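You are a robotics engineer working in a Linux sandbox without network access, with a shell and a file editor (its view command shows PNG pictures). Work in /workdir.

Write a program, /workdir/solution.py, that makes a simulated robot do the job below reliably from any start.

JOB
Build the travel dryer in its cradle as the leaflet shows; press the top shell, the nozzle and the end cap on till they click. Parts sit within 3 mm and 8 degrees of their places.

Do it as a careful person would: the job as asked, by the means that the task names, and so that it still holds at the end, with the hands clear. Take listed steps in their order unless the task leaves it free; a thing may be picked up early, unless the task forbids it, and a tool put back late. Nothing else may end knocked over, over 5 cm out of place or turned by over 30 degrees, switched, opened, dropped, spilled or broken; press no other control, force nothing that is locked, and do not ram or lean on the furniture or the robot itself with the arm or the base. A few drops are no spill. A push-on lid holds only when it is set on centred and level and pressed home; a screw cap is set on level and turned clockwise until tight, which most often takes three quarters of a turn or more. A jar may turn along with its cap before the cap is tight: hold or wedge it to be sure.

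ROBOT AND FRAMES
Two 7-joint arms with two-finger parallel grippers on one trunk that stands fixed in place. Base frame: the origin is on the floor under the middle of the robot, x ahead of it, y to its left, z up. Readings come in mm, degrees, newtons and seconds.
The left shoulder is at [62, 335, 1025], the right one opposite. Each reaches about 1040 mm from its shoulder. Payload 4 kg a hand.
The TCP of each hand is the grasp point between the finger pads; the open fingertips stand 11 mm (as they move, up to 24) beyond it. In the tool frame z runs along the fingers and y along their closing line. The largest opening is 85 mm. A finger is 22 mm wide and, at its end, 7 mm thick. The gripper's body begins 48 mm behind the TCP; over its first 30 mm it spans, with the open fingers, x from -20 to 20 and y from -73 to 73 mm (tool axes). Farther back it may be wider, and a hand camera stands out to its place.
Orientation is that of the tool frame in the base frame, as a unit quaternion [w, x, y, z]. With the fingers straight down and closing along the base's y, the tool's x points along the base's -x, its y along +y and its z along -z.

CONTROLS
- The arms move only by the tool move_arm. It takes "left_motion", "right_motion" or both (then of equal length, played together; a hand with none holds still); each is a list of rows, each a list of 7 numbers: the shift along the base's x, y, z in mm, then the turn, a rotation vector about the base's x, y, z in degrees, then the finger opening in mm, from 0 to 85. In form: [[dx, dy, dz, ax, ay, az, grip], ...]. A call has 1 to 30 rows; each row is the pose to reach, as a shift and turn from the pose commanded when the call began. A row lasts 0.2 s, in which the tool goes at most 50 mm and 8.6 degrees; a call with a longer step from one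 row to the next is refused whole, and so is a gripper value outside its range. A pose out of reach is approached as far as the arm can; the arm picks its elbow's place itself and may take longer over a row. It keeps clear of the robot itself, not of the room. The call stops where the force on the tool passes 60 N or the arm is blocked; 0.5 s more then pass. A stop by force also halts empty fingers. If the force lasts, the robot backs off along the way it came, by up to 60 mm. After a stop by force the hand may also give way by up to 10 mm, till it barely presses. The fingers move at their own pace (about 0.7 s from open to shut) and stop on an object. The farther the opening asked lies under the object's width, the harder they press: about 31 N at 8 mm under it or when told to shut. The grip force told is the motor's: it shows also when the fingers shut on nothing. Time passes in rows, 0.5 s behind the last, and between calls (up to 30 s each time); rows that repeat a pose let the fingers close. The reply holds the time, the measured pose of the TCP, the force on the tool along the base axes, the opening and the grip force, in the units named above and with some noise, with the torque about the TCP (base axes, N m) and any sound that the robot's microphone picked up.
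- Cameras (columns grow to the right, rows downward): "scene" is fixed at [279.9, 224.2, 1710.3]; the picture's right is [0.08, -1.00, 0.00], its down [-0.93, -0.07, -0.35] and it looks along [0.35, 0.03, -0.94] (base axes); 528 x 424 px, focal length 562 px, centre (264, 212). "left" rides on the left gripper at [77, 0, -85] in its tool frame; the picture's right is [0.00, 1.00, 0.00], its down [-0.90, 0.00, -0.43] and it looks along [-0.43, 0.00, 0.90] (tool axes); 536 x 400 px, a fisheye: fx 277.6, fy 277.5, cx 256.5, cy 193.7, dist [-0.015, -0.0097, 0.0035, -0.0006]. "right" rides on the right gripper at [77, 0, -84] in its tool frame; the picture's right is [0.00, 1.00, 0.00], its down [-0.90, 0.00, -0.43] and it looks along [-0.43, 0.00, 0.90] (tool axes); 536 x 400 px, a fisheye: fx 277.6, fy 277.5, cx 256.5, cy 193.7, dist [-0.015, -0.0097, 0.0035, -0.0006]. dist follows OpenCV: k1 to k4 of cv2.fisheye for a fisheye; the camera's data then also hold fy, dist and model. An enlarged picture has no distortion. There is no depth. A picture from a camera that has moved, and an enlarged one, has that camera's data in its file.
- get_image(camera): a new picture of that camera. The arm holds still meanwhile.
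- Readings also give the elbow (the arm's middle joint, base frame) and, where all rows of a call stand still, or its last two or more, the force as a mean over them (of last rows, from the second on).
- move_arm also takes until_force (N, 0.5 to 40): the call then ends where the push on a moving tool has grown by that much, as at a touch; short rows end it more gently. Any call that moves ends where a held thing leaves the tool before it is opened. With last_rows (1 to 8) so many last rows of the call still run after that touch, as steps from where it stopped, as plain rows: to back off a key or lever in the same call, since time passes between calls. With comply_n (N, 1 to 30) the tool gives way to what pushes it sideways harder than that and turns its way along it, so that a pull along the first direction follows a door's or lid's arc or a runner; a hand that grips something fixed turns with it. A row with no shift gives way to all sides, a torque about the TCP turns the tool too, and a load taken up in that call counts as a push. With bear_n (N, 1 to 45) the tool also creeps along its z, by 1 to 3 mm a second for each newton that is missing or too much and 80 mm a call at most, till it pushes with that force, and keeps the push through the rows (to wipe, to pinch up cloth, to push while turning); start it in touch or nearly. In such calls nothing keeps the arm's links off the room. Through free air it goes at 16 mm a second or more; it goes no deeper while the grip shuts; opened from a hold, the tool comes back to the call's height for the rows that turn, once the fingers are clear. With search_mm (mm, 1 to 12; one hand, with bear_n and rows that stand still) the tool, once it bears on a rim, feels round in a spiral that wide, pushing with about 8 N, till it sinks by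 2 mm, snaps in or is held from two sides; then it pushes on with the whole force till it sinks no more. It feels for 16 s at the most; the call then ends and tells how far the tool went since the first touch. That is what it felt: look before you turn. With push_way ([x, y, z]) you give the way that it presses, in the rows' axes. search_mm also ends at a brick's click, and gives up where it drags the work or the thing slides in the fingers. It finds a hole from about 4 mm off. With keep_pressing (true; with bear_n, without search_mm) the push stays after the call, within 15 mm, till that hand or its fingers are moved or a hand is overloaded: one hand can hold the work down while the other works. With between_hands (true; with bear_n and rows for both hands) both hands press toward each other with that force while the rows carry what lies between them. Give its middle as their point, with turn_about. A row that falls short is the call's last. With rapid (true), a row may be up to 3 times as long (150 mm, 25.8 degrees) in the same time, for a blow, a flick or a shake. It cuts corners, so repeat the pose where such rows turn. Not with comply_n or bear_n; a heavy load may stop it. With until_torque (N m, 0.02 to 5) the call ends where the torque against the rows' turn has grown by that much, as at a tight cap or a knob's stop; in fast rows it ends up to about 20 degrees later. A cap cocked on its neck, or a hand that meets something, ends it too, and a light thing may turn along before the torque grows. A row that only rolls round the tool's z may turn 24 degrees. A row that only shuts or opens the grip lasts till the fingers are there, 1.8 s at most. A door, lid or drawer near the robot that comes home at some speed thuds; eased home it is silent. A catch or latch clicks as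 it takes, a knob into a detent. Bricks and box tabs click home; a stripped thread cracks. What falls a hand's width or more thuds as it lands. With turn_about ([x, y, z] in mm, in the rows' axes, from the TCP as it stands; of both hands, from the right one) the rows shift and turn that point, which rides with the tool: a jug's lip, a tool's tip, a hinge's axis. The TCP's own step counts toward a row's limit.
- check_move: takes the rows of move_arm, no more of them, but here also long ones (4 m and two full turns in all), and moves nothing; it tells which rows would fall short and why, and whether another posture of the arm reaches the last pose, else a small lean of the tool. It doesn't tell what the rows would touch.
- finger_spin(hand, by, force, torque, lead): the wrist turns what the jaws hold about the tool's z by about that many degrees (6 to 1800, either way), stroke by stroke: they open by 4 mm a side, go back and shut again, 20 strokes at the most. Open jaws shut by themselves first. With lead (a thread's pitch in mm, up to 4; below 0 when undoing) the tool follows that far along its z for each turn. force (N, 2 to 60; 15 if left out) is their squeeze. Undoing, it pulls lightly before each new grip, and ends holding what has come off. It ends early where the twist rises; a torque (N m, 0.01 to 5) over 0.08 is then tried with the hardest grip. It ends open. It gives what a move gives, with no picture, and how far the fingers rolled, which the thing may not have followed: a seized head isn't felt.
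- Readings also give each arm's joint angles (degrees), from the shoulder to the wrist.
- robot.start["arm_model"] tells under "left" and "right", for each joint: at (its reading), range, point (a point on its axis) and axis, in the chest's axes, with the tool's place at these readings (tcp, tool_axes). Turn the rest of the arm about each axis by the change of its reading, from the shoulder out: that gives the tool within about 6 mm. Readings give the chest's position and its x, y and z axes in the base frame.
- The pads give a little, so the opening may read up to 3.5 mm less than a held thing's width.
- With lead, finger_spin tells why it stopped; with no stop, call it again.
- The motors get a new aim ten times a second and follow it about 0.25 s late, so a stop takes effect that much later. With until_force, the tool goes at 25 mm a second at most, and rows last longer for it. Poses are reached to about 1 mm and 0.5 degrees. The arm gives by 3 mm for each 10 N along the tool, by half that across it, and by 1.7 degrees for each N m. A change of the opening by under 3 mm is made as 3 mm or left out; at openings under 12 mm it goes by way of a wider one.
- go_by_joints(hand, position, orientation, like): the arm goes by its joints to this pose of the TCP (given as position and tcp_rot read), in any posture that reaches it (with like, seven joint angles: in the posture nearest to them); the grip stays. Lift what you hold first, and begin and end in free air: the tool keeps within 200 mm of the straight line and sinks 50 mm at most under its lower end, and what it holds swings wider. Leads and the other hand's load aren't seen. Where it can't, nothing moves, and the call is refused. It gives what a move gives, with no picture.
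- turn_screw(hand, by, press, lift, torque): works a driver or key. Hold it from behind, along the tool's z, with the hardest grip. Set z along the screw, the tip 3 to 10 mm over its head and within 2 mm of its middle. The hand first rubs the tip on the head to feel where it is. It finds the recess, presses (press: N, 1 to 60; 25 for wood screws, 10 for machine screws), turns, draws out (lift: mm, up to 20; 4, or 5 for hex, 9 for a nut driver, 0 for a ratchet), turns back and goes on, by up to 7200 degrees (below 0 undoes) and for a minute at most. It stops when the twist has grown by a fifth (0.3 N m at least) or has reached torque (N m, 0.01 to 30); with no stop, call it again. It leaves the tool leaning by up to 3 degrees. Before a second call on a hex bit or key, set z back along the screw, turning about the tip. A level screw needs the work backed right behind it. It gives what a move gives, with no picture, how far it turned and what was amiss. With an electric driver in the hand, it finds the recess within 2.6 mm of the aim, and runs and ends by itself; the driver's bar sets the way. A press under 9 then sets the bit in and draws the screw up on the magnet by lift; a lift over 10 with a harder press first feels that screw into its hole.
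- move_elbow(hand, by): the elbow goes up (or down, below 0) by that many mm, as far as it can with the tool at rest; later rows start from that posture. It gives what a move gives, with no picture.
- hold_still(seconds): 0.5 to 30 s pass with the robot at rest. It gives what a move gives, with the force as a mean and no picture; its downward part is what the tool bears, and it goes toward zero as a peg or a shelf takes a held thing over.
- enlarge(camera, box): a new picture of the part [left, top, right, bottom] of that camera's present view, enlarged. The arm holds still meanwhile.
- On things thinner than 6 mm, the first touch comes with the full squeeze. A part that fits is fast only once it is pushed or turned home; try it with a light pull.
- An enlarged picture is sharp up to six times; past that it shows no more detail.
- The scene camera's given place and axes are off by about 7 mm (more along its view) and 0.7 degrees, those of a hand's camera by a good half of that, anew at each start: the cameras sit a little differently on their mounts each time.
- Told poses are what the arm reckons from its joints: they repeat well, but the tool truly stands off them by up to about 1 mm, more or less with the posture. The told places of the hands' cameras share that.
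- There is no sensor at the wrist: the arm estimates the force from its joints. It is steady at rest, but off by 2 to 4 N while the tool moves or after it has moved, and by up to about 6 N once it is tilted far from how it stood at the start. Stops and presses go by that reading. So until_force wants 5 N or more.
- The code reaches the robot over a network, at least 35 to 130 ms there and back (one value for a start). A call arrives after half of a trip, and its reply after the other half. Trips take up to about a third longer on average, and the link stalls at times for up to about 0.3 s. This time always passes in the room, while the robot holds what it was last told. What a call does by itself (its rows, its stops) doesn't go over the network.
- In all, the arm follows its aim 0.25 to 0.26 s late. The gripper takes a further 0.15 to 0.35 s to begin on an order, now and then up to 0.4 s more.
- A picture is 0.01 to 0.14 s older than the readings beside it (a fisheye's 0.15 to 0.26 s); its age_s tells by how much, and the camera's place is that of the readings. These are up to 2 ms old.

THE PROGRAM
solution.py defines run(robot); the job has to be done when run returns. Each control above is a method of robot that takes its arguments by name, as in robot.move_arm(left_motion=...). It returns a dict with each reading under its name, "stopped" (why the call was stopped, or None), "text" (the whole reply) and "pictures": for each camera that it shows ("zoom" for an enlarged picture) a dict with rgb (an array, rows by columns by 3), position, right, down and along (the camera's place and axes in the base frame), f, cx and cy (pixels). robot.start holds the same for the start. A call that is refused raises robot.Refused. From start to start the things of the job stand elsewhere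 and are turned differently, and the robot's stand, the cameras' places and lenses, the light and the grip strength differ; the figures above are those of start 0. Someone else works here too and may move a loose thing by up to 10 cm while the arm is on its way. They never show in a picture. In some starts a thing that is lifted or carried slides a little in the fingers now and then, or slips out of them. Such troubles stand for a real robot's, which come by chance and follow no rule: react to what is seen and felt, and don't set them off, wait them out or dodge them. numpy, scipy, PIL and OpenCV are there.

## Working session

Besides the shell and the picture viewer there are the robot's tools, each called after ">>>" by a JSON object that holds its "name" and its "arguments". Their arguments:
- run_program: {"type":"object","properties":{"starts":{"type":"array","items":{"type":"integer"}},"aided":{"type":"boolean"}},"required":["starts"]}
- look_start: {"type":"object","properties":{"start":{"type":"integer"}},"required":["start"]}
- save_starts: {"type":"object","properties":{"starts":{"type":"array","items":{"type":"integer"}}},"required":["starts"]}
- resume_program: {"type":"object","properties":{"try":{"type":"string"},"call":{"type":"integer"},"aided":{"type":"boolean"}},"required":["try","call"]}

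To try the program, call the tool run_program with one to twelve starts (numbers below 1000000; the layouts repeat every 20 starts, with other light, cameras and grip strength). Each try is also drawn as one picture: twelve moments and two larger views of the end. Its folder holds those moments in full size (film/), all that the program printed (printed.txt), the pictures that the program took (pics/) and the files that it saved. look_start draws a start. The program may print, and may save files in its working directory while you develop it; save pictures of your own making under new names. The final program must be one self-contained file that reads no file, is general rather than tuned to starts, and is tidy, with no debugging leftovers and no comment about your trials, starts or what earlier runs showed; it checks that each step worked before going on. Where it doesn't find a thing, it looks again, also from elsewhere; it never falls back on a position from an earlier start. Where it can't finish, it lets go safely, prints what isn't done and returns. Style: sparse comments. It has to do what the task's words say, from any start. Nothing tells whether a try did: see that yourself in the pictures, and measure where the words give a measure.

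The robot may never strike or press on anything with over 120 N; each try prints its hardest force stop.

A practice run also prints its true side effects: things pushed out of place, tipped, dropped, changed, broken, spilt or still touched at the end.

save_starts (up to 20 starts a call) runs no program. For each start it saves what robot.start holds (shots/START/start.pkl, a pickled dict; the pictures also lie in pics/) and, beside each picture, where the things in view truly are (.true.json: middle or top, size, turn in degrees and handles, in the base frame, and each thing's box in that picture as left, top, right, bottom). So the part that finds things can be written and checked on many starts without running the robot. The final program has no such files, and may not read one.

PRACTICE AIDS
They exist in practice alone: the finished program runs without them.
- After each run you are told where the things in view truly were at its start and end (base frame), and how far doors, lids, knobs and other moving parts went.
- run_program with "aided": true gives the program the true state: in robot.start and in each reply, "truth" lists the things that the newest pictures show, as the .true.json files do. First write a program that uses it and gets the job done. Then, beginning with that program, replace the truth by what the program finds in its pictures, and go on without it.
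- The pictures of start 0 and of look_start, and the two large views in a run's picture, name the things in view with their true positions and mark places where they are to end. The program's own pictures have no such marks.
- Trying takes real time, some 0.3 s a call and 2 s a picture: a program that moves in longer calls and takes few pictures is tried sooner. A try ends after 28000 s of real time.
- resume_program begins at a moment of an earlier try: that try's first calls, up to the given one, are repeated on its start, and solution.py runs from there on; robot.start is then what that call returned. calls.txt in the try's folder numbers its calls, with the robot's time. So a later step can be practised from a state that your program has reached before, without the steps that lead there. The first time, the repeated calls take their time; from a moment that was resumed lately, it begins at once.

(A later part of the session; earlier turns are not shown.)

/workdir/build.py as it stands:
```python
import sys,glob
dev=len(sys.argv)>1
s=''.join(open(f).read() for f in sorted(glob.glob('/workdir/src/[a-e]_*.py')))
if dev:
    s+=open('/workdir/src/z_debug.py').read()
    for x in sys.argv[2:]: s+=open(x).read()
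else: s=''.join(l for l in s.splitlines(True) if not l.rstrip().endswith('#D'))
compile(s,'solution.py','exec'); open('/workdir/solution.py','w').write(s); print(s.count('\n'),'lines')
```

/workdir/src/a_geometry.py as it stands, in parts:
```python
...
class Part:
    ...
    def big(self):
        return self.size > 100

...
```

>>> {"name": "run_program", "arguments": {"starts": [0,19], "aided": true}}

```text
start 0: the program crashed; ended at 65 s after 31 calls; force stops 0; side effects: none; picture: runs/039_start0/film.png
truly, at the start (base frame, mm): heater middle [750.0, 412.0, 760.0], turned -168.0 degrees; fan motor middle [773.0, 499.0, 760.0], turned -85.0 degrees; mouth grille middle [682.0, 420.0, 761.0], turned 0.0 degrees; intake screen middle [682.0, 500.0, 764.0], turned 0.0 degrees; cold shot button middle [608.0, -9.0, 750.0], turned -133.0 degrees; switch block middle [567.0, 216.0, 750.0], turned 95.0 degrees; capacitor middle [568.0, 270.0, 750.0], turned -33.0 degrees; cord inlet middle [803.0, 296.0, 750.0], turned 40.0 degrees; top shell middle [713.0, 110.0, 763.0], turned -100.0 degrees; slim nozzle middle [596.0, 410.0, 766.0], turned 90.0 degrees; end cap middle [595.0, 511.0, 769.0], turned 180.0 degrees; new fan middle [668.0, -53.0, 752.0], turned -90.0 degrees; filter cap middle [728.0, -188.0, 884.0], turned -25.0 degrees; blow-dryer body middle [749.0, -142.0, 813.0], turned -25.0 degrees
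truly, at the end (base frame, mm): heater middle [750.0, 412.0, 760.0], turned -168.0 degrees; fan motor middle [773.0, 499.0, 760.0], turned -85.0 degrees; mouth grille middle [682.0, 420.0, 761.0], turned 0.0 degrees; intake screen middle [743.0, 348.0, 786.0], turned -25.0 degrees; cold shot button middle [608.0, -9.0, 750.0], turned -133.0 degrees; switch block middle [567.0, 216.0, 750.0], turned 95.0 degrees; capacitor middle [568.0, 270.0, 750.0], turned -33.0 degrees; cord inlet middle [803.0, 296.0, 750.0], turned 40.0 degrees; top shell middle [713.0, 110.0, 763.0], turned -100.0 degrees; slim nozzle middle [596.0, 410.0, 766.0], turned 90.0 degrees; end cap middle [595.0, 511.0, 769.0], turned 180.0 degrees; bottom shell middle [690.0, 293.0, 771.0], turned -90.0 degrees; travel dryer leaflet middle [933.0, 301.0, 873.0], turned -90.0 degrees; new fan middle [668.0, -53.0, 752.0], turned -90.0 degrees; little funnel middle [703.0, -416.0, 762.0], turned -90.0 degrees
Traceback (most recent call last):
  File "solution.py", line 1592, in run
    def run(robot): _run(Counting(robot))
                    ~~~~^^^^^^^^^^^^^^^^^
  File "solution.py", line 1544, in run
    job.run()
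    ~~~~~~~^^
  File "solution.py", line 1533, in run
    elif self.advance(part):
         ~~~~~~~~~~~~^^^^^^
  File "solution.py", line 1512, in advance
    self.insert(part, held)
    ~~~~~~~~~~~^^^^^^^^^^^^
  File "solution.py", line 1342, in insert
    if not bench.sits(part, view):
           ~~~~~~~~~~^^^^^^^^^^^^
  File "solution.py", line 1159, in sits
    seat, others = self.seat(part), self.things(part, *INNARDS * part.big)
                                                       ~~~~~~~~^~~~~~~~~~
TypeError: can't multiply sequence by non-int of type 'numpy.bool'

start 19: the program crashed; ended at 65 s after 33 calls; force stops 0; side effects: none; picture: runs/039_start19/film.png
truly, at the start (base frame, mm): heater middle [763.0, 409.0, 760.0], turned -174.0 degrees; fan motor middle [761.0, 521.0, 760.0], turned -140.0 degrees; mouth grille middle [682.0, 420.0, 761.0], turned 0.0 degrees; intake screen middle [682.0, 500.0, 764.0], turned 0.0 degrees; cold shot button middle [576.0, 327.0, 750.0], turned 91.0 degrees; switch block middle [580.0, 52.0, 750.0], turned 84.0 degrees; capacitor middle [558.0, -28.0, 750.0], turned 180.0 degrees; cord inlet middle [584.0, 100.0, 750.0], turned 126.0 degrees; top shell middle [706.0, 79.0, 763.0], turned 85.0 degrees; slim nozzle middle [596.0, 410.0, 766.0], turned 90.0 degrees; end cap middle [595.0, 511.0, 769.0], turned 180.0 degrees; filter cap middle [728.0, -188.0, 884.0], turned -25.0 degrees; new fan middle [668.0, -53.0, 752.0], turned -90.0 degrees; blow-dryer body middle [749.0, -142.0, 813.0], turned -25.0 degrees
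truly, at the end (base frame, mm): heater middle [763.0, 409.0, 760.0], turned -174.0 degrees; fan motor middle [761.0, 521.0, 760.0], turned -140.0 degrees; mouth grille middle [682.0, 420.0, 761.0], turned 0.0 degrees; intake screen middle [743.0, 347.0, 786.0], turned 23.0 degrees; cold shot button middle [576.0, 327.0, 750.0], turned 91.0 degrees; switch block middle [580.0, 52.0, 750.0], turned 84.0 degrees; capacitor middle [558.0, -28.0, 750.0], turned 180.0 degrees; cord inlet middle [584.0, 100.0, 750.0], turned 126.0 degrees; top shell middle [706.0, 79.0, 763.0], turned 85.0 degrees; slim nozzle middle [596.0, 410.0, 766.0], turned 90.0 degrees; end cap middle [595.0, 511.0, 769.0], turned 180.0 degrees; bottom shell middle [690.0, 293.0, 771.0], turned -90.0 degrees; travel dryer leaflet middle [931.0, 315.0, 873.0], turned -91.0 degrees; new fan middle [668.0, -53.0, 752.0], turned -90.0 degrees; little funnel middle [703.0, -416.0, 762.0], turned -90.0 degrees
Traceback (most recent call last):
  File "solution.py", line 1592, in run
    def run(robot): _run(Counting(robot))
                    ~~~~^^^^^^^^^^^^^^^^^
  File "solution.py", line 1544, in run
    job.run()
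    ~~~~~~~^^
  File "solution.py", line 1533, in run
    elif self.advance(part):
         ~~~~~~~~~~~~^^^^^^
  File "solution.py", line 1512, in advance
    self.insert(part, held)
    ~~~~~~~~~~~^^^^^^^^^^^^
  File "solution.py", line 1342, in insert
    if not bench.sits(part, view):
           ~~~~~~~~~~^^^^^^^^^^^^
  File "solution.py", line 1159, in sits
    seat, others = self.seat(part), self.things(part, *INNARDS * part.big)
                                                       ~~~~~~~~^~~~~~~~~~
TypeError: can't multiply sequence by non-int of type 'numpy.bool'
```

```bash
cd /workdir && sed -i 's/        return self.size > 100/        return bool(self.size > 100)/' src/a_geometry.py && python3 build.py dev
```

```text
1604 lines
```

>>> {"name": "run_program", "arguments": {"starts": [0], "aided": true}}

```text
start 0: the program ran to its end; ended at 452 s after 332 calls; force stops 0; side effects: none; picture: runs/040_start0/film.png
truly, at the start (base frame, mm): heater middle [750.0, 412.0, 760.0], turned -168.0 degrees; fan motor middle [773.0, 499.0, 760.0], turned -85.0 degrees; mouth grille middle [682.0, 420.0, 761.0], turned 0.0 degrees; intake screen middle [682.0, 500.0, 764.0], turned 0.0 degrees; cold shot button middle [608.0, -9.0, 750.0], turned -133.0 degrees; switch block middle [567.0, 216.0, 750.0], turned 95.0 degrees; capacitor middle [568.0, 270.0, 750.0], turned -33.0 degrees; cord inlet middle [803.0, 296.0, 750.0], turned 40.0 degrees; top shell middle [713.0, 110.0, 763.0], turned -100.0 degrees; slim nozzle middle [596.0, 410.0, 766.0], turned 90.0 degrees; end cap middle [595.0, 511.0, 769.0], turned 180.0 degrees; new fan middle [668.0, -53.0, 752.0], turned -90.0 degrees; filter cap middle [728.0, -188.0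, 884.0], turned -25.0 degrees; blow-dryer body middle [749.0, -142.0, 813.0], turned -25.0 degrees
truly, at the end (base frame, mm): heater middle [743.0, 271.0, 786.0], turned -85.0 degrees; fan motor middle [743.0, 318.0, 786.0], turned -93.0 degrees; mouth grille middle [743.0, 239.0, 786.0], turned -1.0 degrees; intake screen middle [743.0, 347.0, 786.0], turned 4.0 degrees; cold shot button middle [700.0, 300.0, 785.0], turned -91.0 degrees; switch block middle [671.0, 300.0, 785.0], turned -90.0 degrees; capacitor middle [641.0, 306.0, 785.0], turned -90.0 degrees; top shell middle [690.0, 292.0, 801.0], turned -90.0 degrees; slim nozzle middle [743.0, 205.0, 785.0], turned -169.0 degrees; end cap middle [743.0, 366.0, 786.0], turned 178.0 degrees; bottom shell middle [690.0, 292.0, 771.0], turned -90.0 degrees; travel dryer leaflet middle [933.0, 301.0, 873.0], turned -90.0 degrees; new fan middle [668.0, -53.0, 752.0], turned -90.0 degrees; little funnel middle [703.0, -416.0, 762.0], turned -90.0 degrees
```

```bash
cd /workdir; cut -c1-200 runs/040_start0/log.txt
```

```text
15s c6 p2 shell 0.60 0.87 T[744.2 293.6 785.3][0.00 0.00 0.14]
20s c10 p4 capacitor survey 0.81 T[570.8 271.3 750.5][-0.00 -0.00 56.0]
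20s c10 p4 fan motor survey 0.78 T[777.5 492.6 760.0][-0.00 -0.00 27.9]
20s c10 p4 nozzle survey 0.78 T[598.1 425.1 766.0][-0.61 0.22 0.32]
20s c10 p4 intake screen survey 0.76 T[683.6 499.7 763.5][-0.66 0.00 0.19]
20s c10 p4 cold shot button survey 0.74 T[614.5 -4.1 750.5][-0.00 -0.00 -43.5]
20s c10 p4 end cap survey 0.72 T[597.0 510.3 768.5][-0.17 -0.01 -1.0]
20s c10 p4 heater survey 0.71 T[751.6 412.4 760.0][-0.00 0.00 11.8]
20s c10 p4 mouth grille survey 0.65 T[682.8 420.9 761.0][0.33 0.01 -2.0]
20s c10 p4 top shell survey 0.63 T[767.3 101.6 748.7][0.04 -1.0 -9.5]
20s c10 p4 cord inlet survey 0.61 T[804.5 296.7 750.5][0.00 -0.00 133.2]
20s c10 p4 switch block survey 0.55 T[570.1 208.7 750.5][0.00 0.00 -174.8]
20s c11 p4 intake screen take [683.6 500.1 794.9 0.19 -0.66 0.00 0.00] put [744.1 348.0 816.7 0.14 0.00 0.00 -0.00] 5 True
45s c14 p5 intake screen glance [0.93] T[683.3 500.7 763.4][0.61 0.00 0.30]
45s c15 p5 intake screen take [683.3 500.3 794.9 0.30 0.61 0.00 -0.00] put [744.1 348.0 816.7 0.14 0.00 0.00 -0.00] 5 True
53s c20 p5 intake screen grip 5.2 [0.37 -0.48 0.16]
53s c21 p6 intake screen in hand 0.92 [-0.11 -0.15 -0.00]
57s c24 p7 refit 0.76 T[743.9 293.8 785.3][0.00 0.00 0.31]
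62s c28 p7 short [0.64 [0 0]] [-0.04 -0.60 0.14] [-0.60 -0.10 -0.70]
64s c31 p8 refit 0.89 T[743.6 293.2 785.3][-0.00 -0.00 0.26]
64s c31 p8 intake screen sits 0.90 [0.54 -0.09 0.11] [-0.19 -0.02 0.51] TRUE [743, 347, 786] -23 89
64s c32 p8 mouth grille take [682.8 420.7 792.4 -2.0 0.33 0.00 -0.00] put [744.1 240.9 816.7 0.24 0.00 -0.00 0.00] 5 True
67s c35 p9 mouth grille glance [0.79 0.42 0.31] T[683.4 421.2 761.0][0.24 -0.00 1.7]
67s c36 p9 mouth grille take [683.4 421.0 792.4 1.7 0.24 0.00 -0.00] put [744.1 240.9 816.7 0.24 0.00 -0.00 0.00] 5 True
75s c41 p9 mouth grille grip 5.2 [0.92 -0.03 -0.26]
75s c42 p10 mouth grille in hand 0.80 [-0.26 0.01 -0.00]
81s c46 p11 refit 0.80 T[743.9 292.2 785.3][-0.00 -0.00 -0.12]
86s c50 p11 short [0.52 [0 0]] [0.17 0.10 0.02] [-0.50 1.3 1.6]
89s c53 p12 refit 0.84 T[743.7 292.5 785.3][-0.00 -0.00 0.06]
89s c53 p12 mouth grille sits 0.65 [-1.1 -0.97 0.04] [-1.7 0.04 3.8] TRUE [743, 240, 786] 8 90
89s c54 p12 heater take [751.6 412.4 783.7 -78.2 -0.00 -0.00 0.00] put [743.8 272.0 809.0 90.1 0.00 -0.00 0.00] 40 True
93s c57 p13 heater glance [0.59 0.31] T[750.6 411.7 760.0][-0.00 0.00 12.0]
93s c58 p13 heater take [750.6 411.7 783.7 -78.0 -0.00 0.00 0.00] put [743.8 272.0 809.0 90.1 0.00 -0.00 0.00] 40 True
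102s c63 p13 heater grip 40.0 [0.11 0.49 -0.43]
102s c64 p14 heater in hand 0.86 [-0.13 -0.09 0.00]
111s c69 p15 heater slid -0.19 0.86
111s c69 p15 refit 0.84 T[744.2 293.5 785.3][0.00 0.00 0.23]
116s c73 p15 short [1.00 [0 0]] [0.15 0.21 0.50] [0.20 -0.70 0.00]
118s c76 p16 refit 0.90 T[743.9 293.4 785.3][0.00 0.00 0.15]
118s c76 p16 heater sits 0.65 [0.21 0.28 0.39] [0.56 -0.05 0.38] TRUE [744, 272, 786] -92 90
118s c77 p16 fan motor take [775.4 496.4 776.1 117.9 -13.3 -7.0 0.00] put [736.3 461.9 776.1 120.0 -13.0 -7.5 0.00] 40 False
124s c81 p17 fan motor glance [0.87 0.45] T[776.1 493.7 760.0][-0.00 -0.00 27.3]
124s c82 p17 fan motor take [774.1 497.5 776.1 117.3 -13.3 -6.9 0.00] put [736.3 461.9 776.1 120.0 -13.0 -7.5 0.00] 40 False
132s c87 p17 fan motor grip 40.0 [-0.71 0.37 0.30]
139s c93 p17 fan motor take [738.5 458.2 783.7 120.0 0.00 -0.00 0.00] put [743.9 311.2 809.0 90.1 0.00 -0.00 0.00] 40 True
143s c97 p18 fan motor glance [0.75] T[739.3 458.0 760.0][-0.00 -0.00 30.2]
143s c98 p18 fan motor take [739.3 458.0 783.7 120.2 -0.00 -0.00 0.00] put [743.9 311.2 809.0 90.1 0.00 -0.00 0.00] 40 True
151s c103 p18 fan motor grip 40.0 [-0.13 -0.73 0.07]
151s c104 p19 fan motor in hand 0.82 [0.02 -0.28 0.00]
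156s c108 p20 fan motor slid 0.04 0.77
156s c108 p20 refit 0.85 T[744.1 293.7 785.3][0.00 -0.00 0.21]
159s c110 p20 short [0.80 [0 0]] [-0.03 0.17 0.30] [-1.9 -2.3 1.0]
162s c113 p21 refit 0.90 T[743.9 293.4 785.3][0.00 -0.00 0.13]
162s c113 p21 fan motor sits 0.65 [0.44 -0.28 0.06] [3.1 -0.07 0.29] TRUE [744, 318, 786] -104 90
162s c114 p21 PRINT    check: left hand would fall short: row 8, 9 (row 8: joint 7 at its end (1 is at the shoulder); short by 7.0 mm and 58.0 degrees; another posture of the arm reaches the last pose
162s c115 p21 switch block take [570.1 208.7 774.9 -84.8 0.00 -0.00 0.00] put [671.9 307.3 808.8 90.2 0.00 -0.00 0.00] 34 True
171s c120 p22 switch block glance [0.92 0.92 0.45] T[568.5 210.1 750.5][0.00 0.00 -175.2]
171s c121 p22 switch block take [568.5 210.1 774.9 -85.2 0.00 -0.00 0.00] put [671.9 307.3 808.8 90.2 0.00 -0.00 0.00] 34 True
179s c126 p22 switch block grip 34.0 [0.35 0.03 -0.24]
179s c127 p23 switch block in hand 0.85 [-0.11 -0.17 0.00]
187s c131 p24 switch block slid -0.11 0.78
187s c131 p24 refit 0.85 T[743.9 293.4 785.3][0.00 0.00 -0.12]
190s c133 p24 short [1.4 [0 0]] [-0.05 0.63 0.90] [-2.0 0.00 -1.2]
193s c136 p25 refit 0.89 T[743.8 293.7 785.3][0.00 0.00 -0.10]
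193s c136 p25 switch block sits 0.88 [0.23 0.15 0.62] [-1.7 -0.86 0.18] TRUE [672, 300, 785] -90 0
193s c137 p25 cold shot button take [608.5 -6.6 775.9 -43.5 -4.1 -4.4 0.00] put [698.2 301.6 809.8 -0.04 -0.00 -6.0 0.00] 32 True
200s c141 p26 cold shot button glance [0.90 0.43] T[613.7 -4.2 750.5][-0.00 0.00 -43.9]
200s c142 p26 cold shot button take [607.6 -6.7 775.9 -43.9 -4.2 -4.3 0.00] put [698.2 301.6 809.8 -0.04 -0.00 -6.0 0.00] 32 True
207s c146 p26 cold shot button grip 32.4 [-0.03 -0.89 -0.09]
207s c147 p27 cold shot button in hand 0.90 [-0.47 -0.38 0.00]
213s c151 p28 cold shot button slid 0.55 0.79
213s c151 p28 refit 0.96 T[743.5 293.5 785.3][-0.00 0.00 0.19]
216s c153 p28 short [0.80 [0 0]] [0.80 -0.37 0.30] [-0.30 -0.90 0.00]
219s c156 p29 refit 0.95 T[744.1 294.3 785.3][0.00 0.00 0.28]
219s c156 p29 cold shot button sits 0.86 [0.26 -0.69 0.01] [-1.7 0.24 0.31] TRUE [701, 301, 785] -90 0
229s c161 p31 cord inlet examine [804.5 296.7 770.0] [0.86 0.74 0.62 0.59] T[804.1 297.6 750.5][-0.00 0.00 129.9] TRUE [803, 296, 750] 40 0
229s c162 p31 PRINT    check: left hand would fall short: row 4, 5, 6, 7 (row 4: joint 7 at its end (1 is at the shoulder); short by 1.0 mm and 34.0 degrees; another posture of the arm reaches the las
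229s c163 p31 cord inlet take [807.0 300.0 775.0 39.9 4.8 -5.8 0.00] put [682.0 370.7 775.0 30.0 3.7 -6.5 0.00] 16 False
240s c166 p32 cord inlet glance [0.80 0.60 0.54] T[804.1 296.6 750.5][-0.00 -0.00 129.7]
240s c167 p32 PRINT    check: left hand would fall short: row 7, 8 (row 7: joint 7 at its end (1 is at the shoulder); short by 6.0 mm and 16.0 degrees; another posture of the arm reaches the last pose
240s c168 p32 cord inlet take [807.1 299.1 775.0 39.7 4.8 -5.8 0.00] put [712.6 190.7 775.0 30.0 3.7 -6.5 0.00] 16 False
249s c173 p32 cord inlet grip 16.0 [-0.22 0.10 -0.98]
259s c180 p32 cord inlet take [709.2 188.8 776.6 120.0 0.00 -0.00 0.00] put [618.6 307.5 810.5 0.18 0.00 -0.00 0.00] 24 True
265s c184 p33 cord inlet glance [0.90 0.56 0.51] T[708.5 188.8 750.5][-0.00 0.00 119.1]
265s c185 p33 cord inlet take [708.5 188.8 776.6 119.1 -0.00 -0.00 0.00] put [618.6 307.5 810.5 0.18 0.00 -0.00 0.00] 24 True
273s c190 p33 cord inlet grip 24.0 [-0.28 -0.74 -0.06]
273s c191 p34 cord inlet in hand 0.91 [-0.24 0.35 0.00]
278s c194 p35 cord inlet slid -0.13 0.79
278s c194 p35 refit 0.90 T[743.8 294.8 785.3][-0.00 -0.00 0.33]
283s c198 p35 short [0.40 [0 0]] [0.49 0.30 -0.10] [-1.7 1.5 1.3]
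286s c201 p36 refit 0.90 T[743.8 294.3 785.3][-0.00 -0.00 0.22]
286s c201 p36 cord inlet sits 0.75 [0.14 -0.02 -0.01] [0.12 1.5 0.56] TRUE [618, 307, 785] -89 0
286s c202 p36 capacitor take [570.8 271.3 776.7 56.0 0.00 -0.00 0.00] put [642.8 307.9 810.6 0.24 0.00 -0.00 0.00] 22 True
291s c206 p37 capacitor glance [0.94 0.44] T[569.7 271.2 750.5][-0.00 -0.00 56.5]
291s c207 p37 capacitor take [569.7 271.2 776.7 56.5 -0.00 -0.00 0.00] put [642.8 307.9 810.6 0.24 0.00 -0.00 0.00] 22 True
299s c212 p37 capacitor grip 22.0 [-0.14 0.16 -0.25]
299s c213 p38 capacitor in hand 0.93 [-0.30 0.39 0.00]
304s c217 p39 capacitor slid -0.81 0.85
304s c217 p39 refit 0.94 T[743.4 294.3 785.3][0.00 -0.00 0.28]
309s c221 p39 short [0.70 [0 0]] [-0.22 0.17 0.20] [0.50 0.60 0.30]
312s c224 p40 refit 0.93 T[743.6 294.2 785.3][0.00 -0.00 0.23]
312s c224 p40 capacitor sits 0.87 [-1.1 0.14 0.18] [1.6 1.4 -0.09] TRUE [641, 307, 785] -90 0
312s c225 p40 top shell take [717.8 124.0 774.0 -9.5 -0.05 -1.0 0.00] put [691.5 308.0 811.4 0.24 0.00 -0.00 0.00] 36 True
317s c229 p41 top shell glance [0.76 0.42] T[766.6 101.9 747.9][-0.05 -0.83 -9.8]
317s c230 p41 top shell take [717.4 124.6 773.3 -9.8 -0.12 -0.83 0.00] put [691.5 308.0 811.4 0.24 0.00 -0.00 0.00] 36 True
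326s c235 p41 top shell grip 36.0 [0.12 -0.50 0.01]
326s c236 p42 top shell in hand 0.71 [-0.18 0.28 -0.00]
330s c239 p43 top shell slid -0.35 0.71
334s c242 p43 short [2.1 [0 0]] [0.74 0.09 1.6] [-1.4 -0.40 1.9]
337s c245 p44 top shell sits 0.76 [0.31 0.25 2.0] [-0.13 -0.61 0.55] TRUE [690, 293, 802] -89 0
345s c249 p44 pinch 46.4
354s c255 p44 pinch 51.2
364s c261 p44 pinch 36.0
375s c267 p44   ! None : snap [701.2 308.4 823.8 0.34] 0.00 
375s c267 p44 pressed 32 [-0.33 0.35 0.27] [-0.80 -0.10 32.0] [snap]
377s c270 p44 nozzle take [598.2 425.3 780.7 -89.7 -0.61 0.22 0.00] put [743.9 223.7 800.1 -89.8 0.00 -0.00 0.00] 52 True
383s c274 p45 nozzle glance [0.92 0.59 0.54] T[596.1 425.5 765.9][0.37 0.27 0.11]
383s c275 p45 nozzle take [596.2 425.4 780.7 -89.9 0.37 0.27 -0.00] put [743.9 223.7 800.1 -89.8 0.00 -0.00 0.00] 52 True
390s c279 p45 nozzle grip 52.4 [-0.31 -0.40 0.65]
390s c280 p46 nozzle in hand 0.93 [0.36 0.04 0.00]
396s c284 p47 nozzle slid 0.21 0.86
400s c287 p47 nozzle enter 0 0 9.3 [1.0 -4.6 -2.2]
401s c288 p47 nozzle push 8.0 [1.7 -6.6 -0.60] [-0.49 -0.16 -0.08] [snap]
402s c289 p47 nozzle push 4.2 [2.0 -6.4 -0.40] [-0.16 -0.16 0.57] [snap]
403s c290 p47 nozzle push 3.3 [5.0 -7.8 0.50] [-0.41 -0.24 0.89] [snap]
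404s c291 p47 nozzle push 1.6 [3.4 -11.8 -1.5] [-0.41 -0.57 1.7] [snap]
405s c292 p47 nozzle push 0.60 [5.5 -12.8 -1.1] [-0.81 -0.48 2.3] [snap]
406s c293 p47   ! None : snap [747.1 226.8 803.2 -87.2] 52.4 
406s c293 p47 nozzle push -2.4 [6.4 -13.5 -1.4] [-0.73 -0.73 2.5] [snap snap]
411s c298 p47 end cap take [597.0 510.3 782.2 89.0 -0.17 -0.01 0.00] put [743.3 367.7 799.0 90.2 0.00 -0.00 0.00] 57 True
420s c303 p48 end cap glance [0.92 0.74 0.52] T[595.3 511.9 768.3][-0.02 -0.01 0.35]
420s c304 p48 end cap take [595.3 511.9 782.0 90.3 -0.02 -0.01 0.00] put [743.3 367.7 799.0 90.2 0.00 -0.00 0.00] 57 True
429s c309 p48 end cap grip 57.2 [-0.54 -0.12 -0.17]
429s c310 p49 end cap in hand 0.86 [-0.24 0.00 0.00]
432s c313 p50 end cap slid -0.25 0.79
437s c316 p50 end cap enter 0 0 4.6 [-0.60 1.6 -0.60]
438s c317 p50 end cap push 1.3 [-0.50 0.80 -3.0] [-1.1 0.00 0.08] [snap snap]
438s c318 p50 end cap push 0.09 [1.2 2.6 -3.9] [-0.89 -0.08 0.24] [snap snap]
439s c319 p50 end cap push -0.11 [1.2 6.2 -4.3] [-0.49 -0.16 0.40] [snap snap]
440s c320 p50 end cap push -0.25 [1.1 9.1 -4.1] [-0.24 -0.08 0.40] [snap snap]
441s c321 p50 end cap push -0.71 [0.30 12.7 -3.5] [-0.08 -0.08 0.40] [snap snap]
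442s c322 p50 end cap push -0.89 [1.7 15.7 -3.6] [-0.00 -0.16 0.73] [snap snap]
443s c323 p50 end cap push -1.0 [1.9 19.3 -3.7] [-0.16 0.00 0.73] [snap snap]
444s c324 p50 end cap push -1.0 [2.4 22.5 -3.1] [-0.24 -0.08 0.89] [snap snap]
444s c325 p50 end cap push -1.1 [1.9 26.7 -3.1] [-0.00 -0.16 0.89] [snap snap]
445s c326 p50   ! None : snap [743.6 366.1 800.3 90.2] 57.2 
445s c326 p50 end cap push -1.6 [2.4 26.2 -1.3] [-1.1 -0.32 -0.08] [snap snap snap]
```

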